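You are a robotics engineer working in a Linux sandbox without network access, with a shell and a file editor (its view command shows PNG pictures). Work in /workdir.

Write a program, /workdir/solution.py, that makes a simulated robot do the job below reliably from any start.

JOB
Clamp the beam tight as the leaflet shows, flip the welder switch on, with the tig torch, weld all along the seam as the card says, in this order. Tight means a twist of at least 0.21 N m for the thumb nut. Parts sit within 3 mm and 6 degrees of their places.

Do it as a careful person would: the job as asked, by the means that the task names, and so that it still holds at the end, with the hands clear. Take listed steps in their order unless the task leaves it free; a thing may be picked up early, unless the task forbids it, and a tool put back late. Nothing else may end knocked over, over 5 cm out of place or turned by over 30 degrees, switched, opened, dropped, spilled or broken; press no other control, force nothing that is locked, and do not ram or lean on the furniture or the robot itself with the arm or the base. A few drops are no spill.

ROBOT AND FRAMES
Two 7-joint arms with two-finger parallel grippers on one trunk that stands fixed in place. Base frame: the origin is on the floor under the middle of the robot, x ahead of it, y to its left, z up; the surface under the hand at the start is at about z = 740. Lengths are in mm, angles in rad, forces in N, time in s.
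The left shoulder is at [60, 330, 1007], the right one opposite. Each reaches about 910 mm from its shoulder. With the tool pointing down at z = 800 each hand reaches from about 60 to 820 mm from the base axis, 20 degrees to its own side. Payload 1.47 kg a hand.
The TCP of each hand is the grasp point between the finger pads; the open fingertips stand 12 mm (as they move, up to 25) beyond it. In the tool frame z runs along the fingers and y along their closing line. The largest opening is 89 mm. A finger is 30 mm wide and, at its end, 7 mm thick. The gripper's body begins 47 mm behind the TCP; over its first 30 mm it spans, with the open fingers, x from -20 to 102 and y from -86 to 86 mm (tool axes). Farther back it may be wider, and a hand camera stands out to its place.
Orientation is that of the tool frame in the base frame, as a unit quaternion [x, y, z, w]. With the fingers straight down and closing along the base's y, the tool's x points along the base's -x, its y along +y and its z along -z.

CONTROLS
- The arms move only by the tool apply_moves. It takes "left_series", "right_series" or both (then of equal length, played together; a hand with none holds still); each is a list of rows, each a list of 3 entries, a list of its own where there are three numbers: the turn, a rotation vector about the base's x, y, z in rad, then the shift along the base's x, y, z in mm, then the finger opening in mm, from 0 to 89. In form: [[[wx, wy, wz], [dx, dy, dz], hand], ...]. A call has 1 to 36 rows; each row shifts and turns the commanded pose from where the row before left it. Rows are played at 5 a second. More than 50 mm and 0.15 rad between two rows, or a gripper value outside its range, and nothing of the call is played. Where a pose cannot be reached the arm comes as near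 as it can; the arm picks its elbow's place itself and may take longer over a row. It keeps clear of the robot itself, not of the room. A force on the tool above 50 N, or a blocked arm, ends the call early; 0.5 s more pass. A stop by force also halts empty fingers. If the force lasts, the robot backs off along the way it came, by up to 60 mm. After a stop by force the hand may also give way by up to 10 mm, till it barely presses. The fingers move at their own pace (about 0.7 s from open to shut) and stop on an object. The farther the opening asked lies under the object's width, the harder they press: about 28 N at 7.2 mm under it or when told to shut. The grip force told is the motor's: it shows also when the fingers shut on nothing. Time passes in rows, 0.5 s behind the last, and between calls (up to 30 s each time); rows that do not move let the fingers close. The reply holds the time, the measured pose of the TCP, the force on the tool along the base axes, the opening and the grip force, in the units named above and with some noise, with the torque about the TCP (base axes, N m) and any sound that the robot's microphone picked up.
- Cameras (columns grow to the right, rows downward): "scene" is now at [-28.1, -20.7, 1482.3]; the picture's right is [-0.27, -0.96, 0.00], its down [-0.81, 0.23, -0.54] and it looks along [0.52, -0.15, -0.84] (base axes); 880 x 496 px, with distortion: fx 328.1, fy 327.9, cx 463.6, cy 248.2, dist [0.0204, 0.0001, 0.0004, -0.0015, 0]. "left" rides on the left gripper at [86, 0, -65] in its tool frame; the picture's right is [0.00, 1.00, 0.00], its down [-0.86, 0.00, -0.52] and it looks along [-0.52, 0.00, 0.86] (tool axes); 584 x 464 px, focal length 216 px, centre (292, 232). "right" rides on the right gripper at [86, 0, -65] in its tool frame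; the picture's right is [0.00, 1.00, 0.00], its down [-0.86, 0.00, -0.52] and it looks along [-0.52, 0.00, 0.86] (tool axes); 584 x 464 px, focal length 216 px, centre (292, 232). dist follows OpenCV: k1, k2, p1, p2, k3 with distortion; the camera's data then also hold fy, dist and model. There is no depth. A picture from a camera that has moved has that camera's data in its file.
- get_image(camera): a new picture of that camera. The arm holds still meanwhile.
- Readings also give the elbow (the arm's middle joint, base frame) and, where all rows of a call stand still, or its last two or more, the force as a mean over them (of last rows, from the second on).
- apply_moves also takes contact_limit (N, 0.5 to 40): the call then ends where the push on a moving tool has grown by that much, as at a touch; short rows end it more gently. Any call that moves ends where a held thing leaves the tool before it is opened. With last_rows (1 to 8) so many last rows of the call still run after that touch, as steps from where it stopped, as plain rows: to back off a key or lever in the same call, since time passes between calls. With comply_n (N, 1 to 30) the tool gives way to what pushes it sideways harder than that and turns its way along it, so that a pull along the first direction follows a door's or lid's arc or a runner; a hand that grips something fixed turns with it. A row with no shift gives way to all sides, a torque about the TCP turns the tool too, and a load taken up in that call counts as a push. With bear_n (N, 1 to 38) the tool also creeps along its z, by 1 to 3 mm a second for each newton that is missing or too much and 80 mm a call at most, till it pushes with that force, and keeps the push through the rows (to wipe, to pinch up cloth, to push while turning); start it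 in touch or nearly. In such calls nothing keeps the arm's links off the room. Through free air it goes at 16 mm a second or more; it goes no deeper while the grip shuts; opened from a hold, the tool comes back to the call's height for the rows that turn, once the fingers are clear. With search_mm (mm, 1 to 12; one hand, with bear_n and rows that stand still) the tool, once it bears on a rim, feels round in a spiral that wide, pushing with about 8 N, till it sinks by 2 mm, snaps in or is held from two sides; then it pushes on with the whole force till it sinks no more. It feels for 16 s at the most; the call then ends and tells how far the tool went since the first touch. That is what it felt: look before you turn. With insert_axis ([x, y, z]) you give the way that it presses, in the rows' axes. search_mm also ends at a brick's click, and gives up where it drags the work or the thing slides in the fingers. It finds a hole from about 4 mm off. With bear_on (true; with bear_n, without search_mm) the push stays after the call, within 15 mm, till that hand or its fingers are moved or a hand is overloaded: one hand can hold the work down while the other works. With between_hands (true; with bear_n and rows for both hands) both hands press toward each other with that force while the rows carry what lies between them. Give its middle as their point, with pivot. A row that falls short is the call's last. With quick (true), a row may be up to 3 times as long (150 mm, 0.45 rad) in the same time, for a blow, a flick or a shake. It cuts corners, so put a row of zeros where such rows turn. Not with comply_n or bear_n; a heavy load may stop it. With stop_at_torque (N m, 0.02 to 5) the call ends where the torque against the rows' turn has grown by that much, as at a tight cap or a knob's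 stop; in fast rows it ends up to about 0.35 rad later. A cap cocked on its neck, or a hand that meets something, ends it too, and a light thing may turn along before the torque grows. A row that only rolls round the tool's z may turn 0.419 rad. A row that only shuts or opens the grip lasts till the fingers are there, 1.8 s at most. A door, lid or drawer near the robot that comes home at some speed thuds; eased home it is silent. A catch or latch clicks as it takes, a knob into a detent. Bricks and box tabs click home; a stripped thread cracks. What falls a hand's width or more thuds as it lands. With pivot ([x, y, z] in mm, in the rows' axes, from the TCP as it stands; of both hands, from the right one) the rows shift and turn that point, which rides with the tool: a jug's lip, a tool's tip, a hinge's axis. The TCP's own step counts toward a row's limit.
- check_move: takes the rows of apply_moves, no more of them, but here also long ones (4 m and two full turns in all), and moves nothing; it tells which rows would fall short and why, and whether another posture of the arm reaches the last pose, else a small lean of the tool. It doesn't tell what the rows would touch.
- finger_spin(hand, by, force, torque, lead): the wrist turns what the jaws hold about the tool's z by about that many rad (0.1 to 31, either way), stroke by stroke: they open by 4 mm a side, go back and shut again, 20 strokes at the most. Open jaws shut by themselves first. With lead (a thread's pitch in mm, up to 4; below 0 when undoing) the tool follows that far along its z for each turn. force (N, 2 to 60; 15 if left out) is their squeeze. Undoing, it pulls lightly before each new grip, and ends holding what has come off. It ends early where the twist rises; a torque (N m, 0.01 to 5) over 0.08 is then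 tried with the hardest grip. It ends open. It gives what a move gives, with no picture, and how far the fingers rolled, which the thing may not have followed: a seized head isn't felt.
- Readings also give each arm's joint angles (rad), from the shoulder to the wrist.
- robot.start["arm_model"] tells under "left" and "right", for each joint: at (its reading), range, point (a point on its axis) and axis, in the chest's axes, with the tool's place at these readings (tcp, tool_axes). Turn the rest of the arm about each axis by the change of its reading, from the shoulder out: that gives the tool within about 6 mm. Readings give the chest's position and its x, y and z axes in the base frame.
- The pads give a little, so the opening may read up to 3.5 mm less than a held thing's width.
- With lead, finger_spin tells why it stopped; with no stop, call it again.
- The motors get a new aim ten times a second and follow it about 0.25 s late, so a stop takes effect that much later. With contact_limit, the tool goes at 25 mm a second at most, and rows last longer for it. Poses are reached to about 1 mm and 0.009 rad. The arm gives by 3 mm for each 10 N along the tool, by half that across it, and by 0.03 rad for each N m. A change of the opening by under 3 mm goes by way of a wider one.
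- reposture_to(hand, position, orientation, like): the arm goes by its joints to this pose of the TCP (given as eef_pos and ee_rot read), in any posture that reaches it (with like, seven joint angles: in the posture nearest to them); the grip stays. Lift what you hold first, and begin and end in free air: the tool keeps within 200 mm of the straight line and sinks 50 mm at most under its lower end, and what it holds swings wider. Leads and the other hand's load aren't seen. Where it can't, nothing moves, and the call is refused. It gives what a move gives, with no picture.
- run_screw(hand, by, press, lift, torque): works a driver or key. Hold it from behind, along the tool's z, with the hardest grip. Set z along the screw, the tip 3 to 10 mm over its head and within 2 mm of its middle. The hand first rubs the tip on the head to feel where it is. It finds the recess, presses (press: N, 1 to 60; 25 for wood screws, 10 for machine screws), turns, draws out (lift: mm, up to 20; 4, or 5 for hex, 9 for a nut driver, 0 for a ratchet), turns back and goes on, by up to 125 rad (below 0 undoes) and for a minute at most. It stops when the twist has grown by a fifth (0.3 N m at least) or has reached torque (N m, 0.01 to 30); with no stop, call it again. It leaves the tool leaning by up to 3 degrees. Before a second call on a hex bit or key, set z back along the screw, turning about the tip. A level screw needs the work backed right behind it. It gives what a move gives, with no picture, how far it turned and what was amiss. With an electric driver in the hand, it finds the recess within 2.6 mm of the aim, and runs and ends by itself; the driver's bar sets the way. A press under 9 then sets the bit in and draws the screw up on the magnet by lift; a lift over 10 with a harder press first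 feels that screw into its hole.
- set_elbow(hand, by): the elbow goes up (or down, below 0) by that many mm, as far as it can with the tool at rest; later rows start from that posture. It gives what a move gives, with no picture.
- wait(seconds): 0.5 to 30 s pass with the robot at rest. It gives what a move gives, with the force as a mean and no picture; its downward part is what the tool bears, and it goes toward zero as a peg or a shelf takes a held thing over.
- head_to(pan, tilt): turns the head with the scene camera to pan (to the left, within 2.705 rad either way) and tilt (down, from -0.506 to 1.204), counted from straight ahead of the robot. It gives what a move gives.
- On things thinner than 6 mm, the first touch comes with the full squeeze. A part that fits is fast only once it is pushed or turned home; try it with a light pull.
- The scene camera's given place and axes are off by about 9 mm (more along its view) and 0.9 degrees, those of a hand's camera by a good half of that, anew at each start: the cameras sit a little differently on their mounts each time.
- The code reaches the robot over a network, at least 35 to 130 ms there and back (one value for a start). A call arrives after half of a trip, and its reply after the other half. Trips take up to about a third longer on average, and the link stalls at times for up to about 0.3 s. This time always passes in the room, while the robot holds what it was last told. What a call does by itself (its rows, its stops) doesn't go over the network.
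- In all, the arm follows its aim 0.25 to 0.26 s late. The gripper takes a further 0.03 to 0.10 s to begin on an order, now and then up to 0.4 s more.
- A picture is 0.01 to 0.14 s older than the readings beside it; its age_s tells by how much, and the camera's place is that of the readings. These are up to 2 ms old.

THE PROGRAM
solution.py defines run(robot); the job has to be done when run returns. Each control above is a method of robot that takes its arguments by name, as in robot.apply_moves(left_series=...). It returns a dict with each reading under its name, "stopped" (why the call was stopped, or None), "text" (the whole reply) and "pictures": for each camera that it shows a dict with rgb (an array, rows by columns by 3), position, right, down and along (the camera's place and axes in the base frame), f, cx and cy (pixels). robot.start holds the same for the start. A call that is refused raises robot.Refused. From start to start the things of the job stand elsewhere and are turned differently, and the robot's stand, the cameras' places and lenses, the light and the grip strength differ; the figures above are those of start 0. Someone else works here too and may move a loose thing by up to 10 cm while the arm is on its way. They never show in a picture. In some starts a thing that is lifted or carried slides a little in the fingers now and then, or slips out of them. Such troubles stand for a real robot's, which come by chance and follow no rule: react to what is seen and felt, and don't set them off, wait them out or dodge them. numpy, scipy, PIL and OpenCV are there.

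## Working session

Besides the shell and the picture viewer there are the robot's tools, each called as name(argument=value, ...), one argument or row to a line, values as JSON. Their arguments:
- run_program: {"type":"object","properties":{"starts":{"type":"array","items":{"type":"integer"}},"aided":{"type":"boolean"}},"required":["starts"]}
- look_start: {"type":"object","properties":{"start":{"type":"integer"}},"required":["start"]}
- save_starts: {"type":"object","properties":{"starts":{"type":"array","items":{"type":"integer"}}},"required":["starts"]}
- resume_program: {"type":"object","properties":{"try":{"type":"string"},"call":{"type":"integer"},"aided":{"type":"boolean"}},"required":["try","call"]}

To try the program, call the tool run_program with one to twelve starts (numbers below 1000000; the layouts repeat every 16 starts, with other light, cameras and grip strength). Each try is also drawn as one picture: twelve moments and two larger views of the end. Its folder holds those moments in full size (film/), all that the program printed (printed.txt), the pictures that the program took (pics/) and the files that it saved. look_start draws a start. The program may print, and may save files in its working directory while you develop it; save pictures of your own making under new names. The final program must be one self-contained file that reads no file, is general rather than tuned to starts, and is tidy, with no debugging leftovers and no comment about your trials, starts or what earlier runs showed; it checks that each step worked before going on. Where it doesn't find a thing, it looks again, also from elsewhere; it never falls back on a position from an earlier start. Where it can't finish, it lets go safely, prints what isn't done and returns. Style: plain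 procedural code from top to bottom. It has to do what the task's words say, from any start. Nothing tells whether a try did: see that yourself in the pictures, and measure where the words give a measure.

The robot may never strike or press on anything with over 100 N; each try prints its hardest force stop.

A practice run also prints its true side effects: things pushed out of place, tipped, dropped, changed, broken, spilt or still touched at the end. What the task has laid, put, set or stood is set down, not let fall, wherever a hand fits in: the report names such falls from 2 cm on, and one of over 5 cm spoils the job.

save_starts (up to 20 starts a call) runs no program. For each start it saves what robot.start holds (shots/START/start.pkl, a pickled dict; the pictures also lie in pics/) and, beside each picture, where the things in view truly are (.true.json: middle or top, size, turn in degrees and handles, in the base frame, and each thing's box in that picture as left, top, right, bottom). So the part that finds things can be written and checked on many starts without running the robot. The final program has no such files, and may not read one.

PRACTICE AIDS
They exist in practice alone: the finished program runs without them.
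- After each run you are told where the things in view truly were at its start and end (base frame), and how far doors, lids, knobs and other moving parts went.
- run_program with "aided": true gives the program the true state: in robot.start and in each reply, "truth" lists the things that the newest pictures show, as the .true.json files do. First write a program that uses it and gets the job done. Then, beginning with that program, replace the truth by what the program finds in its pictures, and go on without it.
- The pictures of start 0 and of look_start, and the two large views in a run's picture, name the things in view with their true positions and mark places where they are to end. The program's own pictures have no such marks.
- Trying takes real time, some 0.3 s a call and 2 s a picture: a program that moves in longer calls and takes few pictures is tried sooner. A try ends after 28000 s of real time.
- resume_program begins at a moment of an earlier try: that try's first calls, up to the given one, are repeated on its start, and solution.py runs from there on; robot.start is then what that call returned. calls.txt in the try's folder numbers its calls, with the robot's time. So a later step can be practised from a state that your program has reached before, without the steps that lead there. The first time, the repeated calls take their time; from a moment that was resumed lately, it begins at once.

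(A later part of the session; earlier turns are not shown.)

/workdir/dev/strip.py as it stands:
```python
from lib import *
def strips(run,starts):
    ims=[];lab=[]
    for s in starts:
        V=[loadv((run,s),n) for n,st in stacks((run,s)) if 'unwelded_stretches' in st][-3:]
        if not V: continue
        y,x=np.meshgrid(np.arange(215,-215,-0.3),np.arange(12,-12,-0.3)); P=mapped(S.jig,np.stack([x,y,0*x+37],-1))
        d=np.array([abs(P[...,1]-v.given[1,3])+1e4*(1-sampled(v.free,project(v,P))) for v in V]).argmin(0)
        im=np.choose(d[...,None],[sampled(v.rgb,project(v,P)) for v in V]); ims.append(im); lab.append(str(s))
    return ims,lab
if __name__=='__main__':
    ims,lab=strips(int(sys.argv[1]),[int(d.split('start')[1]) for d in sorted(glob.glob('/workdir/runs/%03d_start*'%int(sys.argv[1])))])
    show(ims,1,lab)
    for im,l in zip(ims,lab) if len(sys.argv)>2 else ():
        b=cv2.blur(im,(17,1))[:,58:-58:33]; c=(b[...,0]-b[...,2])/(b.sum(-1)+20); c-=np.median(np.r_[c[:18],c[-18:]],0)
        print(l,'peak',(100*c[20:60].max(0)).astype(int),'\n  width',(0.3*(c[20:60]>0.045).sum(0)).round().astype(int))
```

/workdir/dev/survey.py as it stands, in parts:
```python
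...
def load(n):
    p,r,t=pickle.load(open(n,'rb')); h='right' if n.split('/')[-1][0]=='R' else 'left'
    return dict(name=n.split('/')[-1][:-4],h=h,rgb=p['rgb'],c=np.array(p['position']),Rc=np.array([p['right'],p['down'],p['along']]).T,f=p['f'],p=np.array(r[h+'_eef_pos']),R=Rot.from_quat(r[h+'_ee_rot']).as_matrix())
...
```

```bash
cd /workdir; cat src/01*.py src/02*.py src/03*.py src/10*.py; cat build.sh
```

```text
"""Clamp the beam in its jig, switch the welder on and TIG-weld the seam.

Lengths are in mm and angles in rad; a pose is a 4 x 4 matrix. The jig's frame has its
origin on the bench under the jig's middle, y along the beam to the left and z up.
A part's frame has its origin in the part's middle, x along its length and z up.
"""
import itertools
import math
from types import SimpleNamespace

import cv2
import numpy as np
from scipy.ndimage import gaussian_filter1d, map_coordinates, maximum_filter1d, uniform_filter1d
from scipy.optimize import least_squares
from scipy.signal import find_peaks
from scipy.spatial.transform import Rotation

HANDS = ("left", "right")
OTHER = {"left": "right", "right": "left"}
SIDE = {"left": 1, "right": -1}
UP = np.array([0.0, 0.0, 1.0])
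UNTURNED = np.eye(4)
FINGERS_DOWN = np.diag([-1.0, 1.0, -1.0, 1.0])
WIDE_OPEN = 89.0
CAMERA_ON_TOOL = np.array([[0, -0.856, -0.517, 86], [1, 0, 0, 0], [0, -0.517, 0.856, -65], [0, 0, 0, 1]])
BENCH_HEIGHT = 740.0
MAP_CELL = 3.0

# The jig: heights, and its blue locators as (x, y, half length in x, half length in y).
PLATE_TOP = 12.0
BEAM_TOP = 37.0
STRAP_TOP = 51.0
THREAD_START = 58.0
STUD_TOP = 65.0
STUD_X = 42.0
THREAD_PITCH = 1.25
LOCATORS = ([(x, y, 7.1, 14.1) for x in (-32.57, 32.57) for y in (-120, 120)]
            + [(x, y, 7.1, 9.1) for x in (-32.57, 32.57) for y in (-212.8, 212.8)]
            + [(0, y, 14.1, 7.05) for y in (-232.95, 232.95)])

# The things to be gripped: their size, and how far the fingertips reach down from the top.
SIZE = {"run-off piece": (50, 25, 25), "tube": (400, 25, 25), "strap": (50, 24, 14), "nut": (29, 29, 17),
        "switch": (40, 12, 20), "torch": (110, 20, 20)}
GRIP_DEPTH = {"run-off piece": 10.5, "tube": 11.5, "strap": 11.0, "nut": 14.0, "switch": 16.0, "torch": 25.0}
TUBE_WEIGHT = 4.2

# How high the middle of a part is when it has been put on a stud.
ON_STUD = {"strap": STRAP_TOP - SIZE["strap"][2] / 2, "nut": THREAD_START + SIZE["nut"][2] / 2}

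# The torch, from the middle of its handle: the handle's rear edge, the electrode's tip and the way it points.
HANDLE_REAR = -56.0
TORCH_TIP = np.array([107.5, 0.0, -57.3])
TORCH_RAKE = math.radians(15)

# Heights over the bench: the torch's handle in its rest, and the foot of the switch's bar.
TORCH_REST = 76.0
KNOB_FOOT = 48.0

# The job's measures: torques in N m (tight is 0.21), the seam's half length, and the arc's length and speeds.
FULL_TORQUE = 0.42
LEAST_TORQUE = 0.27
SEAM_END = 200.0
ARC_LENGTH = 3.5
STARTING_SPEED = 4.6
WELDING_SPEED = 5.95

# How wide the bright ridge of a sound bead is.
RIDGE_WIDTH = 2.9

# What is known of the robot and the bench; run() fills it in.
S = SimpleNamespace()
# ---------------------------------------------------------------- geometry

def pose(place=(0, 0, 0), turn=(0, 0, 0)):
    result = np.eye(4)
    result[:3, :3] = cv2.Rodrigues(np.array(turn, float))[0]
    result[:3, 3] = place
    return result


def inverse(frame):
    return np.linalg.inv(frame)


def length(vectors):
    return np.linalg.norm(vectors, axis=-1)


def mapped(frame, points):
    return np.asarray(points, float) @ frame[:3, :3].T + frame[:3, 3]


def shifted(frame, by):
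    return pose(by) @ frame


def turned(frame, turn, about):
    return pose(about, turn) @ pose(-about) @ frame


def step_between(start, end):
    """The shift and the turn, in the base's axes, that lead from one pose to another."""
    return end[:3, 3] - start[:3, 3], Rotation.from_matrix(end[:3, :3] @ start[:3, :3].T).as_rotvec()


def stepped(frame, shift, turn):
    return shifted(turned(frame, turn, frame[:3, 3]), shift)


def yaw_of(frame):
    return math.atan2(frame[1, 0], frame[0, 0])


def wrapped(angle, period=2 * math.pi):
    return (angle + period / 2) % period - period / 2


def on_jig(x, y, z, yaw=0.0):
    return S.jig @ pose((x, y, z), yaw * UP)


def in_jig(frame):
    """The place of a pose in the jig's frame."""
    return mapped(inverse(S.jig), frame[:3, 3])


def corners(size):
    return np.array(list(itertools.product((-0.5, 0.5), repeat=3))) * size


def ring(radius, z, count=24):
    angles = np.arange(count) * 2 * math.pi / count
    return np.c_[radius * np.cos(angles), radius * np.sin(angles), np.full(count, z)]


def filled_box(frame, size, spacing=9.0):
    """Points all through a box."""
    axes = [np.linspace(-side / 2, side / 2, math.ceil(side / spacing) + 1) for side in size]
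    return mapped(frame, np.stack(np.meshgrid(*axes), -1).reshape(-1, 3))
# ---------------------------------------------------------------- readings and simple moves

def command(name, **arguments):
    S.now = getattr(S.robot, name)(**arguments)
    return S.now


def tool_reading(hand):
    return pose(S.now[hand + "_eef_pos"], Rotation.from_quat(S.now[hand + "_ee_rot"]).as_rotvec())


def tool(hand):
    """The tool's pose, its axes brought into line with those last given for its camera."""
    return stepped(tool_reading(hand), 0 * UP, S.bias[hand])


def width(hand):
    return S.now[hand + "_grip_width"]


def joints(hand):
    return np.array(S.now[hand + "_joint angles"], float)


def force(hand):
    return np.array(S.now[hand + "_wrist_force"], float)


def finger_length(opening):
    """How far the fingertips stand beyond the TCP: the links swing forward as they close."""
    return 12 + 55 * (math.sqrt(1 - ((opening / 2 - 9) / 55) ** 2) - math.cos(0.70))


def row(shift, turn, opening):
    return [[float(v) for v in turn], [float(v) for v in shift], float(opening)]


def fell_short():
    return "out of reach" in S.now["text"]


def play(hand, poses, step=45.0, turn_step=0.14, **options):
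    """Move the tool through the poses. True if it came all the way."""
    rows, at = [], S.aim[hand]
    for goal in poses:
        shift, turn = step_between(at, goal)
        count = max(1, math.ceil(length(shift) / step), math.ceil(length(turn) / turn_step))
        rows += [row(shift / count, turn / count, S.opening[hand])] * count
        at = goal
    for first in range(0, len(rows), 36):
        command("apply_moves", **{hand + "_series": rows[first:first + 36]}, **options)
        if S.now["stopped"] or fell_short():
            S.aim[hand] = tool(hand)
            return False
    shift, turn = step_between(at, tool(hand))
    S.aim[hand] = stepped(at, 0.3 * shift, 0.3 * turn)
    return True


def feel(hand, shift, limit, speed=8.0):
    """Go straight on till the force has grown by the limit. True if something was touched."""
    start, direction = S.aim[hand], shift / length(shift)
    if play(hand, [shifted(start, shift)], step=speed / 5, contact_limit=limit):
        return False
    S.aim[hand] = shifted(start, direction * (direction @ (tool(hand)[:3, 3] - start[:3, 3])))
    return bool(S.now["stopped"])


def grip(hand, opening):
    S.opening[hand] = opening
    command("apply_moves", **{hand + "_series": [row(0 * UP, 0 * UP, opening)]})
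# ---------------------------------------------------------------- the job

def begin(robot):
    S.robot, S.now = robot, robot.start
    S.arm, S.chest = robot.start["arm_model"], np.array(robot.start["chest position"], float)
    S.bias = dict.fromkeys(HANDS, 0 * UP)
    S.aim = {hand: tool(hand) for hand in HANDS}
    S.opening = dict.fromkeys(HANDS, WIDE_OPEN)
    S.parked = dict.fromkeys(HANDS, False)
    S.mount = dict.fromkeys(HANDS + ("scene",), np.eye(4))
    S.jig = pose(BENCH_HEIGHT * UP)
    S.parts, S.held = [], None
    S.fixtures = {hand: np.concatenate([ring(75, z) + shoulder(hand) for z in range(-260, 80, 20)]) for hand in HANDS}


def stand_clear():
    """Set down whatever is still held, and take both hands away."""
    if S.held:
        feel(S.held.hand, -150 * UP, 5, speed=20)
        let_go(S.held)
    for hand in HANDS:
        park(hand)


def run(robot):
    begin(robot)
    steps = [("finding the things", survey), ("laying the parts in the jig", lay_in_parts),
             ("tightening the thumb nuts", tighten_nuts), ("switching the welder on", switch_on),
             ("welding the seam", weld)]
    try:
        while steps:
            steps[0][1]()
            steps.pop(0)
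        print("The beam is clamped tight, the welder is on and the seam is welded.")
    except (RuntimeError, robot.Refused) as trouble:
        print(f"Stopped because {trouble}. Not done: {', '.join(name for name, _ in steps)}.")
    try:
        stand_clear()
    except (RuntimeError, robot.Refused) as trouble:
        print(f"The hands stay where they are because {trouble}.")
#!/bin/bash
# build.sh [tail files]: joins src/*.py (and any dev tails) into solution.py
cd /workdir; python3 - "$@" <<'P'
import sys,glob
parts=[open(f).read().rstrip()+'\n' for f in sorted(glob.glob('src/[0-9]*.py'))+sys.argv[1:]]
open('solution.py','w').write('\n\n'.join(parts))
P
python3 -m py_compile solution.py && wc -l solution.py
```

```bash
cd /workdir; cat src/08*.py
```

```text
# ---------------------------------------------------------------- choosing a grasp

def grasps(kind, lie=UNTURNED):
    """Ways to hold a thing from above and across, as poses of the tool in its frame, and what each costs.

    The lie is a turn in the thing's frame that tells which way is above (z) and which across (y).
    """
    _, breadth, height = np.abs(SIZE[kind] @ lie[:3, :3])
    pad = filled_box(pose((finger_length(breadth) - 10) * UP), (30, 0, 20), 1.0)
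    offsets = {"tube": (-23, 23), "strap": (0, -5, 5)}.get(kind, (0,))
    frames, costs = [], []
    for pitch, offset in itertools.product(np.radians(range(-50, 51, 10)), offsets):
        frame = pose(turn=(0, pitch, 0)) @ FINGERS_DOWN
        x, _, z = mapped(frame, pad).T
        top = z.min() + GRIP_DEPTH[kind]
        frames.append(lie @ shifted(frame, (offset - x[z <= top].mean(), 0, height / 2 - top)))
        costs.append(abs(pitch) + 3 * pitch ** 2 + abs(offset) / 30)
    return np.array(frames), np.array(costs)


def stand_ins(kind, frame, leeway):
    """Poses that serve for the given one, by the part's symmetry or a turn within the leeway, and their costs."""
    yaws = np.radians(range(0, 360, 30 if kind == "nut" else 180))
    changes = list(itertools.product(yaws, (0, -0.5, 0.5, -1, 1) if any(leeway) else (0,)))
    frames = [frame @ pose(turn=yaw * UP) @ pose(turn=share * np.array(leeway)) for yaw, share in changes]
    return np.array(frames), np.array([3 + 3 * abs(share) if share else 0 for _, share in changes])


def rate_grasps(hand, frames, holds, opening, points, room):
    """The cost and the hand's winding for each grasp (rows) of the part at each pose (columns)."""
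    goals = (frames @ holds[:, None]).reshape(-1, 4, 4)
    windings = winding(hand, goals, postures(hand, goals)[0][:, 6])
    return pose_costs(hand, goals, opening, points, room).reshape(len(holds), -1), windings.reshape(len(holds), -1)


def plan_move(part, source, target, lie=UNTURNED):
    """The cheapest way for one hand to take the part from the source pose to the target pose."""
    kind, points, plans = part.kind, obstacles(part), []
    (holds, hold_costs), breadth = grasps(kind, lie), abs(SIZE[kind] @ lie[:3, 1])
    sources, source_costs = stand_ins(kind, source, (0, 0, 0.4 * (kind in ("run-off piece", "strap"))))
    targets, target_costs = stand_ins(kind, target, (0.26 * (kind == "tube"), 0, 0))
    for hand in HANDS:
        leaving, winding_after = rate_grasps(hand, targets, holds, breadth + 7, points, 3)
        for margin in (22, 10) if np.isfinite(leaving).any() else ():
            taking, winding_before = rate_grasps(hand, sources, holds, breadth + margin, points, 8)
            spin = np.abs(winding_after[:, None] - winding_before[..., None])
            costs = (hold_costs[:, None, None] + (taking + source_costs)[..., None] + (leaving + target_costs)[:, None]
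                     + 0.15 * spin + 30 * (spin > 2) * (kind == "tube") + (margin < 22) + 0.7 * S.parked[hand])
            h, s, t = np.unravel_index(costs.argmin(), costs.shape)
            plans.append(SimpleNamespace(part=part, hand=hand, grasp=holds[h], source=sources[s], target=targets[t],
                                         opening=breadth + margin, cost=costs.min(), purpose="seat"))
    return min(plans, key=lambda plan: plan.cost, default=SimpleNamespace(cost=math.inf))


def tilts_left(kind, lie):
    """The tilts at which a part that was taken in that lie can be set down, as the hand turns it by a quarter at most.

    From these it falls flat, save that a nut which lies upside down is first stood on its rim.
    """
    if lie[2, 2] > 0.5 or kind in ("run-off piece", "tube"):
        return [inverse(lie)]
    if lie[2, 2] > -0.5:
        return [pose(turn=angle * np.cross(lie[:3, 2], UP)) for angle in ((0.1, 0.3) if kind == "nut" else (0.2, 0.75))]
    return [pose(turn=angle * lie[:3, 1]) for angle in ((1.65, -1.65) if kind == "nut" else (math.pi,))]


def plan_rescue(part):
    """A move that takes a fallen part as it lies and sets it down where it first lay."""
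    size, plans = SIZE[part.kind], []
    lies = [pose(turn=turn) for turn in Rotation.create_group("O").as_rotvec()]
    for lie in sorted(lies, key=lambda lie: -(part.pose @ lie)[2, 2])[:4]:
        tilts = tilts_left(part.kind, lie) if abs(size @ lie[:3, 1]) < WIDE_OPEN else []
        for tilt, quarters in itertools.product(tilts, range(1 if part.kind == "tube" else 4)):
            spot = part.first_pose @ pose(turn=quarters * math.pi / 2 * UP) @ tilt
            spot[2, 3] += 5 + S.jig[2, 3] - mapped(spot, corners(size))[:, 2].min()
            plans.append(plan_move(part, part.pose, spot, lie))
    best = min(plans, key=lambda plan: plan.cost)
    best.purpose = "rescue"
    return best


def plan_next_move(part, target):
    """A move to the target; where that is awkward or the part lies askew, one to a spot from which it is easy."""
    is_tube = part.kind == "tube"
    if part.pose[2, 2] < 0.995 or is_tube and in_jig(part.pose)[2] > 15:
        return plan_rescue(part)
    best = plan_move(part, part.pose, target)
    for y, yaw in itertools.product((-168, -62, 62, 168), (0, math.pi / 2)) if best.cost > 8 and not is_tube else ():
        spot = on_jig(0, y, ground_height(0, y) + SIZE[part.kind][2] / 2, yaw)
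        plan = plan_move(part, part.pose, spot)
        plan.purpose = "regrasp"
        plan.cost += 3 + (plan_move(part, spot, target).cost if plan.cost < best.cost else 0)
        best = min(best, plan, key=lambda option: option.cost)
    return best if best.cost < math.inf else plan_rescue(part)


# ---------------------------------------------------------------- taking, carrying and letting go

def backed_off(frame):
    return frame @ pose(-55 * UP)


def breadth_held(plan):
    return abs(SIZE[plan.part.kind] @ plan.grasp[:3, 1])


def holding(plan):
    return abs(width(plan.hand) - breadth_held(plan)) < 4


def close_on(plan):
    """From just above it, put the fingers round the thing and shut them. True if they hold it."""
    hand, goal = plan.hand, plan.source @ plan.grasp
    play(hand, [goal @ pose(-28 * UP)], step=15)
    if play(hand, [goal], step=4, contact_limit=6):
        grip(hand, 0)
        if holding(plan):
            S.held = plan
            return True
        grip(hand, plan.opening)
    play(hand, [backed_off(goal)], step=15)
    return False


def take(plan):
    """Go to the thing, see that it is still there, and grip it. True if the hand holds it.

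    A tube is too long and shiny to be judged from close by; it is weighed in the hand instead.
    """
    hand, part = plan.hand, plan.part
    if not travel(hand, backed_off(plan.source @ plan.grasp), plan.opening):
        return False
    if part.kind != "tube" and part.pose[2, 2] > 0.9:
        seen, score = fit_part([look(hand)], part.kind, part.pose)
        shift, turn = step_between(part.pose, seen)
        if score < 0.45 or length(shift) > 8 or length(turn) > 0.15:
            return False
        plan.source, part.pose = stepped(plan.source, shift, turn), seen
    return close_on(plan)


def balanced(plan):
    """Whether the held tube's weight hangs where its middle is thought to be."""
    torque = np.mean([command("wait", seconds=0.5)[plan.hand + "_wrist_torque"] for _ in range(4)], 0)
    middle = tool(plan.hand)[:3, 3] + 1000 * np.cross(torque, UP) / TUBE_WEIGHT
    return holding(plan) and abs((middle - held_pose(plan)[:3, 3]) @ held_pose(plan)[:3, 0]) < 9


def carry(plan, goal):
    """Carry the held thing to above that pose, no higher than the way needs. True if it got there.

    The torch gets more room, since it can sink a long way in the fingers and still be held.
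    """
    hand, kind, points = plan.hand, plan.part.kind, obstacles(plan.part)
    room = 28 if kind == "torch" else 9

    def clear(frame):
        held = frame @ inverse(plan.grasp)
        return (mapped(held, corners(SIZE[kind]))[:, 2].min() > S.jig[2, 3] + 35
                and room_round(kind, held, points) > room and clearance(frame, width(hand), points) > 9)

    way = np.array([S.aim[hand]] + way_between(hand, S.aim[hand], goal @ plan.grasp))
    for frame in way:
        while not clear(frame):
            frame[2, 3] += 3
    way[:, 2, 3] = maximum_filter1d(way[:, 2, 3], 3)
    arrived = play(hand, way[:1], step=12) and play(hand, way[1:])
    return holding(plan) and (arrived or not S.now["stopped"] and play(hand, way[-1:]))


def held_pose(plan):
    return tool(plan.hand) @ inverse(plan.grasp)


def let_go(plan):
    """Open the fingers a little and draw the hand back."""
    plan.part.pose, S.held = held_pose(plan), None
    grip(plan.hand, breadth_held(plan) + 7)
    play(plan.hand, [backed_off(S.aim[plan.hand])], step=14)


# ---------------------------------------------------------------- seating the parts

def lower(plan, start, slack):
    """Feel the part down from that high over its target, searching round where it lands short. True once it is down."""
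    hand, goal = plan.hand, plan.target @ plan.grasp
    play(hand, [shifted(goal, start * UP)], step=5, contact_limit=6)
    for _ in range(4):
        feel(hand, (goal[2, 3] - S.aim[hand][2, 3] - 9) * UP, 5, speed=10)
        if tool(hand)[2, 3] - goal[2, 3] < slack or not holding(plan):
            return holding(plan)
        command("apply_moves", **{hand + "_series": [row(0 * UP, 0 * UP, 0)] * 2},
                bear_n=6, search_mm=4, insert_axis=[0, 0, -1])
        S.aim[hand] = tool(hand)
        play(hand, [shifted(S.aim[hand], 2.5 * UP)])
    return False


def seat_run_off_piece(plan):
    """Down between the locators, then out against the end stop, which leaves the tubes all the room there is."""
    outward = S.jig[:3, 1] * np.sign(in_jig(plan.target)[1])
    plan.target = shifted(plan.target, -2 * outward)
    if not lower(plan, 17, 7):
        return False
    play(plan.hand, [shifted(S.aim[plan.hand], 1.5 * UP)])
    feel(plan.hand, 14 * outward, 3, speed=4)
    feel(plan.hand, -3 * UP, 3, speed=4)
    return True


def seat_tube(plan):
    """One end first, against its run-off piece; then level, over to the far side, and down."""
    hand, side, across = plan.hand, SIDE[plan.hand], S.jig[:3, 0]
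    toward_end = side * S.jig[:3, 1]
    level = shifted(plan.target, 5 * UP - 3 * across)
    raised_middle = shifted(level, (52.5 - in_jig(level)[2]) * UP - 8 * toward_end)
    slanted = stepped(raised_middle, 0 * UP, -0.07 * side * across) @ plan.grasp
    above = shifted(slanted, (S.aim[hand][2, 3] - slanted[2, 3]) * UP)
    if not balanced(plan) or not play(hand, [above, slanted], step=5, turn_step=0.025, contact_limit=5):
        return False
    if not feel(hand, 20 * toward_end, 2.5, speed=6):
        return False
    level = shifted(level, ((S.aim[hand] - slanted)[:3, 3] @ toward_end - 9.6) * toward_end)
    play(hand, [level @ plan.grasp], step=3, turn_step=0.01, contact_limit=8)
    if feel(hand, 6 * across, 3, speed=4):
        play(hand, [shifted(S.aim[hand], -0.4 * across)])
    feel(hand, (plan.target[2, 3] - held_pose(plan)[2, 3] - 5) * UP, 6)
    return held_pose(plan)[2, 3] - plan.target[2, 3] < 7


def seat(plan):
    """Put the held part on its target. True if it went all the way down."""
    kind = plan.part.kind
    if plan.purpose != "seat":
        return lower(plan, 5, 8)
    if kind == "run-off piece":
        return seat_run_off_piece(plan)
    if kind == "tube":
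        return seat_tube(plan)
    return lower(plan, STUD_TOP + 3 - in_jig(plan.target)[2] + SIZE[kind][2] / 2, 4.5 if kind == "nut" else 8)


def tube_lies_home(plan):
    """Press on the tube's middle with the fingertips: its top must be at the beam's height."""
    hand, over = plan.hand, plan.target @ plan.grasp
    tips = mapped(over, corners((30, 16, 0)) + finger_length(2) * UP)
    touching = shifted(over, (S.jig[2, 3] + BEAM_TOP - tips[:, 2].min()) * UP)
    grip(hand, 2)
    touched = play(hand, [shifted(touching, 28 * UP)], step=15) and feel(hand, -37 * UP, 5, speed=12)
    home = touched and abs(tool(hand)[2, 3] - touching[2, 3]) < 4
    play(hand, [shifted(S.aim[hand], 5 * UP), backed_off(touching)], step=20)
    return home


def lies_home(plan, place):
    """Whether the part that was let go is seen, or felt, to be in its place."""
    kind = plan.part.kind
    if kind == "tube":
        return tube_lies_home(plan)
    seen, score = fit_part([look(plan.hand)], kind, place)
    shift, turn = step_between(place, seen)
    return score > 0.4 and length(shift) < 2.8 and length(turn) < math.radians(5)


# ---------------------------------------------------------------- parts that have gone astray

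def put_back(plan):
    """Set a part that can't be seated down where it lay, so that it can be taken afresh."""
    if holding(plan) and carry(plan, plan.source):
        feel(plan.hand, (plan.source[2, 3] - held_pose(plan)[2, 3] - 9) * UP, 5, speed=15)
    let_go(plan)


def press_on(part, spot, pull=0 * UP):
    """Set the shut fingertips on the part near that spot, and drag them by the pull. Returns the height felt."""
    points, goals, costs = obstacles(part), [], []
    for heading, pitch in itertools.product(np.radians(range(0, 360, 30)), (0, -0.3, 0.3, -0.6, 0.6)):
        frame = pose(spot, (yaw_of(part.pose) + heading) * UP) @ pose(turn=(0, pitch, 0)) @ FINGERS_DOWN
        goals.append(frame @ pose((15 * np.sign(pitch), 0, -finger_length(2))))
        costs.append(4 * abs(pitch) + 0.5 * abs(math.cos(heading)))
    costs = np.array([pose_costs(hand, goals, 2, points, 6) + pose_costs(hand, pose(pull) @ goals, 2, points, 6)
                      + costs + 0.7 * S.parked[hand] for hand in HANDS])
    hand, goal = HANDS[costs.min(1).argmin()], goals[costs.min(0).argmin()]
    if costs.min() == math.inf or not travel(hand, shifted(goal, 42 * UP), 2):
        raise RuntimeError(f"a {part.kind} is out of reach")
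    touched = feel(hand, -60 * UP, 4, speed=12)
    height = spot[2] - S.jig[2, 3] + tool(hand)[2, 3] - goal[2, 3]
    if touched and pull.any():
        play(hand, [shifted(S.aim[hand], pull)], step=2, bear_n=5, contact_limit=15)
        S.aim[hand] = tool(hand)
    play(hand, [shifted(S.aim[hand], 50 * UP)], step=15)
    return height


def drag_clear(part):
    """Drag a part that the fingers can't get round the way that gives it most room."""
    middle, points = part.pose[:3, 3], obstacles(part)
    standing = points[points[:, 2] > points_of(part)[:, 2].min() + 4]

    def gain(pull):
        rooms = [room_round(part.kind, shifted(part.pose, share * pull), standing) for share in (0.2, 0.4, 0.7, 1)]
        return np.minimum(rooms, 20).sum() + 100 * on_bench(middle + 2 * pull) - length(middle + pull - S.chest) / 20

    press_on(part, middle + min(SIZE[part.kind][1:]) / 2 * UP, max(ring(35, 0), key=gain))


def work_tube_home(tube, place):
    """Bring a second tube that has fallen on its gap down into it. True once it is felt to lie there.

    With one end up on a run-off piece it is dragged toward the other; wedged on an edge, it is twisted square.
    """
    for _ in range(4):
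        right, left = (press_on(tube, mapped(place, (x, 7, 25))) - BEAM_TOP for x in (-70, 70))
        if min(right, left) < -3 or max(right, left) < 3:
            return min(right, left) > -3
        if abs(right - left) > 4:
            press_on(tube, mapped(place, (45, 7, 25)), 20 * np.sign(right - left) * place[:3, 0])
            continue
        plan = plan_move(tube, place @ pose((55, 3, 5), (-0.7, 0, 0)), place @ pose((55, 0, 12)))
        if left > 11 or plan.cost == math.inf or not take(plan):
            return False
        play(plan.hand, [plan.target @ plan.grasp], turn_step=0.04, contact_limit=20)
        let_go(plan)
    return False


# ---------------------------------------------------------------- laying the parts in

def install(kind, place, release_height=0.0):
    """Bring the handier of the loose parts of that kind to its place, letting go that high over it."""
    target, misses = shifted(place, release_height * UP), 0
    loose = [part for part in S.parts if part.kind == kind and not part.done]
    part = min(loose, key=lambda one: plan_move(one, one.pose, target).cost + length((one.pose - place)[:3, 3]) / 200)
    for _ in range(12):
        plan = plan_next_move(part, target)
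        if plan.cost == math.inf or misses == 2:
            drag_clear(part)
            misses = 0
        elif not take(plan):
            misses += 1
        elif not (carry(plan, plan.target) and seat(plan)):
            put_back(plan)
            misses = 0
        else:
            let_go(plan)
            misses = 0
            if plan.purpose == "seat" and lies_home(plan, place):
                break
            if plan.purpose == "regrasp":
                part.pose = plan.target
                continue
        if release_height and length((part.pose - place)[:2, 3]) < 60 and work_tube_home(part, place):
            break
        find_again(part)
        if kind == "nut" and part.pose[2, 2] > 0.8 and length((part.pose - place)[:3, 3] / [3, 3, 10]) < 1:
            break
    else:
        raise RuntimeError(f"a {kind} won't go into its place")
    part.pose, part.done = place, True


def lay_in_parts():
    """The parts in the leaflet's order. The second tube leaves no room for a finger, so it slides down the last bit."""
    for y in (-213.4, 213.4):
        install("run-off piece", on_jig(0, y, 24.5))
    install("tube", on_jig(13.0, 0, 24.5, math.pi / 2))
    install("tube", on_jig(-12.4, 0, 24.5, math.pi / 2), GRIP_DEPTH["tube"] + 0.5)
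    for kind, x in itertools.product(("strap", "nut"), (STUD_X, -STUD_X)):
        install(kind, on_jig(x, 0, ON_STUD[kind]))
```

```bash
cd /workdir/dev; cat log.py; cat cut.py; cat tw; ./tw 028 | cut -c1-220
```

```text
import pickle as _pk, time as _tm, traceback as _tb
np.set_printoptions(precision=2, suppress=True, linewidth=200)
D = SimpleNamespace(n=0, depth=0, truth=None, stack=[], log=None, rec=None)
def _s(v):
    if isinstance(v, np.ndarray) and v.shape == (4, 4):
        w = Rotation.from_matrix(v[:3, :3]).as_euler('ZYX', degrees=True) if v[2, 2] > 0 else np.degrees(np.r_[lean_and_heading(v)[1], lean_and_heading(v)[0][:2]])
        return '<%.1f %.1f %.1f|%.1f %.1f %.1f>' % (*(in_jig(v) if abs(v[2, 3]) > 400 else v[:3, 3]), *w)
    if isinstance(v, np.ndarray): return str(v) if v.size < 12 else 'arr'
    if isinstance(v, (float, np.floating)): return '%.2f' % v
    if isinstance(v, SimpleNamespace):
        return 'V%s' % getattr(v, 'n', '') if hasattr(v, 'rgb') else '{' + ' '.join(_s(x) for k, x in vars(v).items() if k in ('kind', 'pose', 'hand', 'take', 'leave', 'cost', 'score')) + '}'
    if isinstance(v, (list, tuple)): return '[' + ' '.join(_s(x) for x in v[:9]) + (' ..]' if len(v) > 9 else ']')
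    return 'fn' if callable(v) else str(v)
def say(*a): print('%6.1f' % S.now['time'], ' ' * D.depth, *[_s(x) for x in a], flush=True, file=D.log)
def _trace(name):
    f = globals().get(name)
    if not f: return
    def g(*a, **k):
        D.depth += 1; D.stack.append(name); t = _tm.process_time()
        try: r = f(*a, **k)
        finally: D.depth -= 1; D.stack.pop()
        t = _tm.process_time() - t
        say(name, *a, '->', r, '(cpu %.1f)' % t if t > 1.5 else '')
        return r
    globals()[name] = g
_make_view = make_view
def make_view(camera, picture):
    v = _make_view(camera, picture); v.n = D.n; D.n += 1
    d = dict(vars(v)); d['rgb'] = cv2.imencode('.png', v.rgb.astype(np.uint8))[1]; d['free'] = None
    d.update(width=width(camera) if camera in HANDS else 0, truth=D.truth, jig=S.jig, mount=dict(S.mount), stack=list(D.stack), time=S.now['time'],
             parts=[{k: x for k, x in vars(p).items() if not isinstance(x, SimpleNamespace)} for p in S.parts])
    _pk.dump(d, open('v%03d.pkl' % v.n, 'wb'))
    return v
class _Spy:
    def __init__(s, r): s.r = r; s.start = r.start; s.Refused = r.Refused; D.truth = r.start.get('truth'); s.n = 0
    def __getattr__(s, name):
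        def g(**k):
            s.n += 1
            if S.now['time'] > LIMIT: raise KeyError('time limit')
            try: r = getattr(s.r, name)(**k)
            except s.Refused as e:
                say('REFUSED', name, str(e)[:200]); raise
            D.truth = r.get('truth', D.truth)
            if name != 'get_image':
                hp = getattr(S, 'held', None)
                _pk.dump(dict(n=s.n, name=name, k=k, stack=list(D.stack), held=hp and (hp.part.kind, hp.hand, hp.grasp), aim=dict(S.aim), r={x: y for x, y in r.items() if x not in ('pictures', 'text')}), D.rec); D.rec.flush()
                ex = [l.split('; the commanded')[0].replace('the force on the tool changed by as much as was asked', 'CONTACT')[:170] for l in r['text'].split('\n') if not l.startswith(('left_', 'right_', 'chest', 'head', 'time', 'left joints', 'right joints'))]
                h = k.get('hand') or ('left' if 'left_series' in k else 'right')
                if ex and name != 'check_move': print('%6.1f' % r['time'], ' ' * D.depth, '#%d' % s.n, ex, 'F', r[h + '_wrist_force'], 'T', r[h + '_wrist_torque'], 'w', r[h + '_grip_width'], 'at', np.array(r[h + '_eef_pos']) - S.jig[:3, 3], *(('q', np.array(r[h + '_joint angles'])) if 'CONTACT' not in str(ex) else ()), flush=True, file=D.log)
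            return r
        return g
_run = run
def run(robot):
    t = _tm.time(); D.log = open('log.txt', 'w'); D.rec = open('rec.pkl', 'wb')
    for name in TRACE.split(): _trace(name)
    try: (globals().get('trial') or _run)(_Spy(robot))
    except Exception: print(_tb.format_exc())
    print('END robot time', S.now['time'], 'calls', S.robot.n, 'views', D.n, 'real', round(_tm.time() - t), 'wall', _tm.strftime('%H:%M:%S'))
LIMIT = 1600
TRACE = 'fit_mounts_and_jig find_switch find_torch find_pair find_again plan_next_move take close_on balanced torch_slide press_on drag_clear work_tube_home find_torch_again put_back carry lower seat lies_home plan_strokes tighten switch_heading plan_weld run_bead put_torch_back unwelded_stretches'
_run_bead = run_bead
CUTS = [75, -124]
def run_bead(plan, start, end):
    _run_bead(plan, start, CUTS.pop(0) if CUTS else end)
#!/bin/bash
cd /workdir; for d in runs/$1_start*/; do echo -n "${d##*start} "; awk '/plan_weld/{f=1} f' $d/log.txt | grep -E "torch_slide|CONTACT|stopped|find_torch|unwelded|take" | sed -E 's/.*torch_slide.*-> *\[ *([-0-9.]+) +0\. +([-0-9]+\.[0-9]?)[0-9 ]*\].*/s\1,\2/; s/.* at \[ *([-0-9.]+) +([-0-9.]+) +([-0-9.]+) *\].*/z\3/; s/.*find_torch.*-> */F/; s/ 76.0\|/|/; s/ -?0.0 -?0.0>/>/; s/.*unwelded_stretches -> /U/; s/.*take.*-> /T/; s/\.00//g' | tr '\n' ' '; echo; done
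402/ TTrue  s1.5,-1.0 s1.5,-1.0 z102.7 s1.5,-1.4 s1.5,-0.7 z86.5 F<-75.8 -324.3|179.8>  FNone  U[[80 -200]]  TTrue  s0.5,-0.3 s1.,-2.1 z101.8 s0.5,-1.0 s0.5,-0.7 z86. F<-75.1 -324.7|-179.9>  FNone  U[[-120 -200]]  TTrue 
404/ TTrue  s-0.25,-0.8 s0.,-1.1 z105. s-0.25,-0.8 s0.,-1.1 z88.6 F<-75.6 -325.3|-179.5>  FNone  U[[80 -200]]  TTrue  s0.,-0. s0.,-0. z101.7 s0.25,-0. s0.,-0. z95. z85.1 F<-76.0 -325.9|-180.0>  FNone  U[[-120 -200]]  TTr
406/ TTrue  s0.,-0. s0.,-0.3 z101.6 s0.5,-1.7 s0.,-0. z85.9 F<-76.4 -324.7|-179.8>  FNone  U[[80 -200]]  TTrue  s-0.25,-0. s0.5,-1.7 z101.6 s-0.5,-0. s-0.25,-0. z86.2 F<-77.1 -325.5|-179.9>  FNone  U[[-120 -200]]  TTrue 
407/ TTrue  s-1.5,-0.3 s-1.75,-0. z102.4 s-1.75,-0.3 s-1.5,-0. z85.9 F<-73.6 -324.5|-179.6>  FNone  U[[80 -200]]  TTrue  s-1.,-0. s-1.25,-0.3 z101.5 s-1.5,-0. s-1.,-0. z95.4 z85.1 F<-74.3 -326.1|-180.0>  FNone  U[[-120 -
408/ TTrue  s-1.,-0. s-1.25,-0. z102.6 s-0.75,-1.0 s-1.,-0. z85.6 F<-75.6 -325.0|179.8>  FNone  U[[80 -200]]  TTrue  s-0.5,-0. s-0.5,-0.3 z102. s-0.5,-0. s-0.25,-0. z85.1 F<-76.1 -325.9|179.9>  FNone  U[[-120 -200]]  TTr
409/ TTrue  s-0.5,-0.3 s-0.75,-0.7 z103.8 s-0.25,-1.0 s-0.5,-0.3 z86.1 F<-74.5 -324.0|-179.6>  FNone  U[[80 -200]]  TTrue  s-2.,-0.7 s-2.25,-0.3 z101.9 s-2.,-1.0 s-2.25,-0.3 z86.1 F<-76.0 -325.0|-179.5>  FNone  U[[-120 -
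410/ TTrue  s-0.25,-1.0 s0.5,-2.9 z102.9 s0.5,-2.9 s0.,-1.4 z86.4 F<-74.2 -324.5|179.9>  FNone  U[[80 -200]]  TTrue  s-0.75,-2.1 s-1.5,-19.7 z120.3 z413.2 s-1.75,-0. FNone  FNone  FNone  FNone  FNone  FNone  FNone  FNone
411/ TTrue  s-0.75,-0. s-0.25,-0. z96.1 s-0.25,-0. s5.5,-4.4 z89.8 F<-70.7 -324.8|179.6>  FNone  U[[80 -200]]  TTrue  s3.25,-0.8 s3.,-0.8 z103.7 s3.25,-0.8 s3.25,-0.8 z88.4 F<-73.3 -324.3|179.6>  FNone  U[[-120 -200]]  T
415/ TTrue  s-0.25,-0. s-0.5,-0. z101.6 s-0.5,-0. s-0.25,-0. z95.4 z85.4 F<-74.4 -325.4|-179.6>  FNone  U[[80 -200]]  TTrue  s-0.25,-0. s0.75,-2.5 z103.2 s-0.5,-0. s0.,-0.3 z86.6 F<-76.2 -323.9|-180.0>  FNone  U[[-120 -2
428/ TTrue  s0.,-0.5 s-0.5,-0.2 z99.2 s0.5,-5.2 s2.,-15.8 z101. F<-75.4 -325.0|-179.8>  FNone  U[[130 -200]]  TTrue  s0.75,-0. s0.75,-0. z100.4 s0.75,-0. s0.5,-0. z87.9 F<-76.8 -325.7|-179.9>  FNone  U[[-120 -200]]  TTru
```

```bash
cd /workdir/dev; python3 strip.py 28 | tail -3
```

```text
(no output)
```

View /workdir/v/a.png

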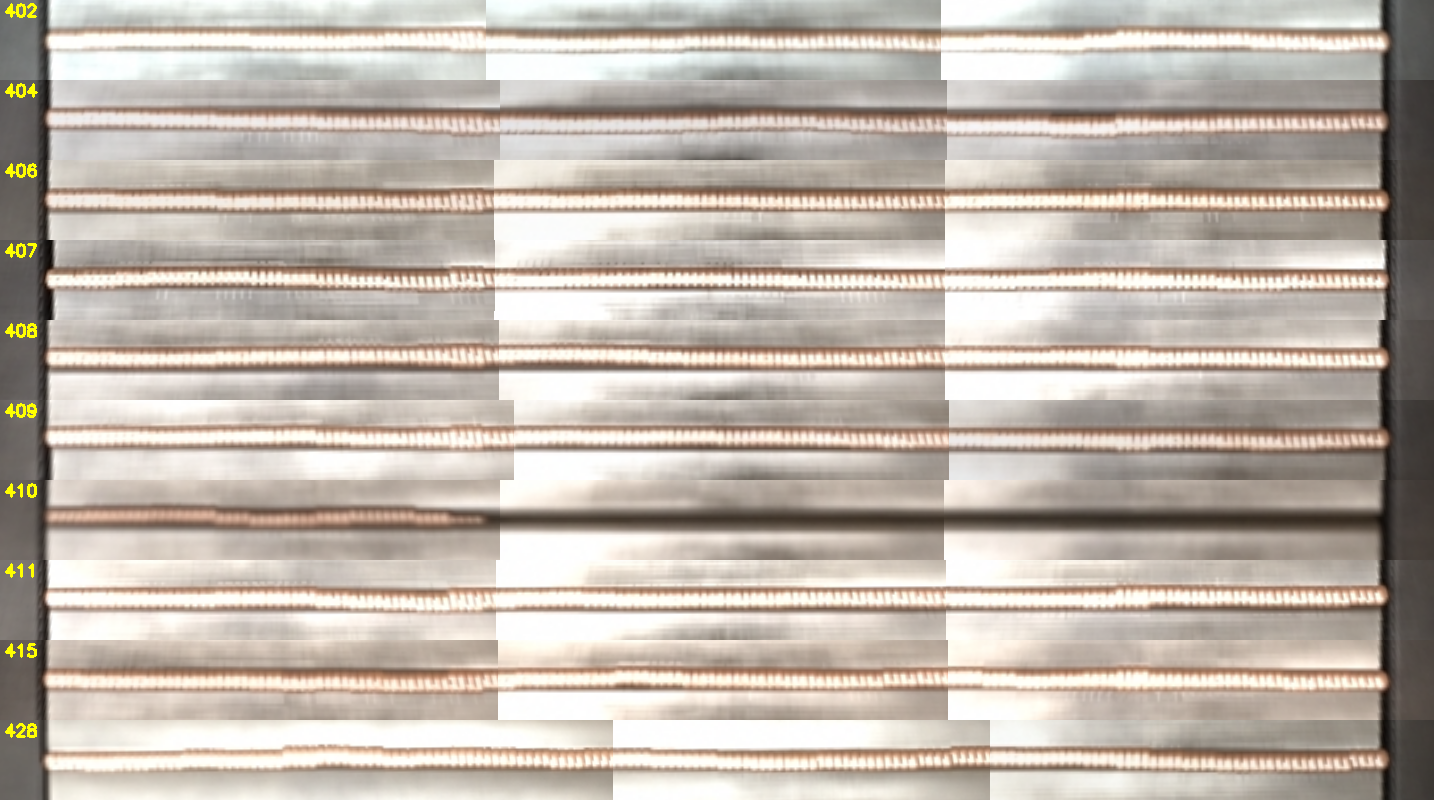

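```bash
cd /workdir/dev; python3 - <<'P'
import pickle,numpy as np
np.set_printoptions(precision=1,suppress=True,linewidth=200)
for st in (410,428):
    f=open(f'/workdir/runs/028_start{st}/rec.pkl','rb'); R=[]
    while True:
        try: R.append(pickle.load(f))
        except EOFError: break
    print(st)
    c=0
    for r in R:
        if r['held'] and r['held'][0]=='torch':
            h=r['held'][1]; k=r['k']; rows=k.get(h+'_series',[])
            mx=max([np.linalg.norm(x[1]) for x in rows] or [0]); mt=max([np.linalg.norm(x[0]) for x in rows] or [0])
            print(r['n'], '%.1f'%r['r']['time'], r['stack'][-2:], len(rows), '%.0f %.2f'%(mx,mt), 'w',r['r'][h+'_grip_width'],'gf',r['r'][h+'_grip_force'], 'F',r['r'][h+'_wrist_force'], 'T', r['r'][h+'_wrist_torque'])
            c+=1
            if c>24: break
P
```

```text
410
332 580.3 ['run_bead'] 0 0 0.00 w 19.9 gf 20.5 F [-0.5, 3.1, 0.2] T [0.02, 0.03, 0.03]
334 582.6 ['run_bead', 'carry'] 7 11 0.00 w 19.9 gf 21.1 F [0.4, -0.3, -2.4] T [-0.02, 0.02, 0.0]
335 586.6 ['run_bead', 'carry'] 17 40 0.10 w 19.9 gf 20.7 F [0.5, -1.1, -1.5] T [-0.02, 0.04, 0.04]
336 587.7 ['run_bead'] 0 0 0.00 w 19.9 gf 20.7 F [-0.2, -0.7, -1.3] T [0.03, 0.02, 0.02]
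338 590.0 ['run_bead'] 8 3 0.00 w 19.9 gf 20.7 F [0.3, -0.6, -2.2] T [-0.07, 0.01, 0.06]
339 596.0 ['run_bead'] 34 0 0.00 w 19.9 gf 20.5 F [0.3, 0.0, -0.8] T [0.0, -0.02, 0.05]
340 619.0 ['run_bead'] 13 25 0.00 w 19.9 gf 20.4 F [0.3, 0.5, -2.1] T [0.02, 0.0, 0.01]
341 620.0 ['run_bead'] 0 0 0.00 w 19.9 gf 20.8 F [-0.4, -0.5, -2.2] T [-0.01, 0.04, 0.01]
342 621.1 ['put_torch_back'] 0 0 0.00 w 19.9 gf 20.4 F [0.4, 0.1, -1.5] T [-0.03, -0.01, 0.04]
344 622.5 ['put_torch_back', 'carry'] 3 12 0.00 w 19.9 gf 21.2 F [0.4, 0.0, -1.9] T [0.0, 0.01, 0.03]
345 625.7 ['put_torch_back', 'carry'] 13 40 0.13 w 19.9 gf 21.7 F [-0.4, 0.2, -2.1] T [0.0, 0.01, -0.01]
346 626.8 ['put_torch_back'] 0 0 0.00 w 19.9 gf 21.1 F [-0.3, 0.2, -1.9] T [0.0, 0.01, 0.0]
348 629.7 ['put_torch_back'] 11 5 0.00 w 19.9 gf 21.6 F [0.2, 0.4, -1.8] T [0.02, 0.06, -0.01]
349 633.5 ['put_torch_back'] 17 2 0.00 w 19.9 gf 20.8 F [0.1, 0.0, -0.3] T [0.02, -0.04, 0.01]
375 667.5 ['run_bead'] 0 0 0.00 w 20.0 gf 20.7 F [-0.3, 0.1, 0.5] T [-0.01, 0.01, 0.03]
377 669.7 ['run_bead', 'carry'] 7 11 0.00 w 20.0 gf 20.5 F [0.0, -0.5, -1.5] T [0.02, -0.01, 0.02]
378 672.9 ['run_bead', 'carry'] 13 45 0.13 w 20.0 gf 20.8 F [0.9, -0.3, -2.5] T [0.01, -0.03, 0.0]
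379 674.0 ['run_bead'] 0 0 0.00 w 20.0 gf 21.4 F [-0.1, -0.7, -2.3] T [0.0, 0.01, 0.0]
381 677.1 ['run_bead'] 12 3 0.00 w 20.0 gf 20.4 F [-0.3, 0.3, -2.5] T [-0.03, 0.01, 0.05]
382 683.4 ['run_bead'] 34 0 0.00 w 20.0 gf 20.8 F [-0.1, 0.5, -2.1] T [-0.02, 0.0, 0.03]
383 697.9 ['run_bead'] 20 25 0.00 w 0.0 gf 17.1 F [-0.1, 1.2, -1.3] T [0.03, -0.02, 0.03]
384 698.9 ['run_bead'] 0 0 0.00 w 0.0 gf 17.1 F [0.8, 0.4, 0.3] T [0.0, -0.03, 0.0]
385 700.0 ['put_torch_back'] 0 0 0.00 w 0.0 gf 16.5 F [0.0, 0.2, 0.5] T [0.01, -0.01, -0.04]
428
498 898.8 ['run_bead'] 0 0 0.00 w 20.1 gf 24.8 F [0.1, 1.0, -0.2] T [0.03, -0.05, 0.03]
500 901.1 ['run_bead', 'carry'] 7 11 0.00 w 20.1 gf 25.1 F [-0.1, -0.9, -2.9] T [-0.03, 0.0, 0.01]
501 905.4 ['run_bead', 'carry'] 18 44 0.10 w 20.1 gf 24.8 F [0.5, -0.9, -1.6] T [-0.03, 0.01, 0.02]
502 906.5 ['run_bead'] 0 0 0.00 w 20.1 gf 24.9 F [-0.7, -0.5, -2.0] T [-0.02, 0.02, 0.01]
504 909.6 ['run_bead'] 11 3 0.00 w 20.1 gf 24.8 F [0.4, 0.1, -1.2] T [-0.04, 0.0, 0.0]
505 914.8 ['run_bead'] 34 0 0.00 w 20.1 gf 25.0 F [1.0, -0.6, -1.1] T [0.01, -0.09, -0.02]
506 938.5 ['run_bead'] 13 25 0.01 w 20.1 gf 24.7 F [0.1, 0.1, -2.2] T [-0.01, 0.0, -0.01]
507 939.5 ['run_bead'] 0 0 0.00 w 20.1 gf 24.9 F [-0.3, -0.2, -2.2] T [-0.06, 0.04, 0.01]
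508 940.6 ['put_torch_back'] 0 0 0.00 w 20.1 gf 24.8 F [-0.1, -0.3, -2.6] T [-0.04, -0.02, 0.02]
510 942.5 ['put_torch_back', 'carry'] 4 10 0.00 w 20.1 gf 25.0 F [0.6, 0.2, -1.8] T [0.02, 0.02, 0.04]
511 946.8 ['put_torch_back', 'carry'] 18 27 0.10 w 20.1 gf 24.6 F [0.9, -0.5, -1.5] T [0.05, -0.04, 0.0]
512 947.9 ['put_torch_back'] 0 0 0.00 w 20.1 gf 25.1 F [0.2, -0.4, -1.8] T [0.0, 0.0, 0.02]
514 950.6 ['put_torch_back'] 10 5 0.00 w 20.1 gf 24.8 F [-0.2, 0.4, -2.0] T [0.01, -0.01, 0.03]
515 954.2 ['put_torch_back'] 16 2 0.00 w 20.1 gf 24.3 F [-0.5, -0.7, 0.0] T [-0.02, -0.08, 0.01]
541 985.8 ['run_bead'] 0 0 0.00 w 20.0 gf 24.6 F [-1.4, 0.2, 0.1] T [-0.01, 0.13, -0.02]
543 988.1 ['run_bead', 'carry'] 7 12 0.00 w 20.0 gf 24.9 F [0.1, -0.3, -1.9] T [0.01, 0.0, 0.02]
544 992.4 ['run_bead', 'carry'] 18 36 0.10 w 20.0 gf 25.0 F [0.1, 0.0, -1.8] T [-0.06, 0.03, 0.05]
545 993.5 ['run_bead'] 0 0 0.00 w 20.0 gf 24.5 F [-0.3, 0.3, -1.5] T [-0.02, 0.03, 0.06]
547 996.2 ['run_bead'] 10 3 0.00 w 20.0 gf 25.2 F [0.2, 0.1, -1.9] T [-0.04, 0.01, -0.01]
548 1001.1 ['run_bead'] 34 0 0.00 w 20.0 gf 24.9 F [-0.1, 0.0, -1.6] T [-0.02, 0.02, 0.07]
549 1046.1 ['run_bead'] 24 25 0.01 w 20.0 gf 24.5 F [-0.5, 0.8, -2.4] T [0.03, 0.01, 0.07]
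550 1047.3 ['run_bead'] 0 0 0.00 w 20.0 gf 24.5 F [-0.1, 0.3, -1.8] T [0.01, 0.03, 0.06]
551 1048.4 ['put_torch_back'] 0 0 0.00 w 20.0 gf 24.6 F [-0.3, 1.0, -1.8] T [0.01, 0.01, 0.05]
553 1049.5 ['put_torch_back', 'carry'] 1 3 0.00 w 20.0 gf 24.5 F [0.4, 0.8, -2.4] T [-0.01, 0.0, 0.04]
554 1052.9 ['put_torch_back', 'carry'] 14 39 0.11 w 20.0 gf 24.7 F [1.1, -0.3, -2.5] T [-0.04, 0.0, 0.0]
```

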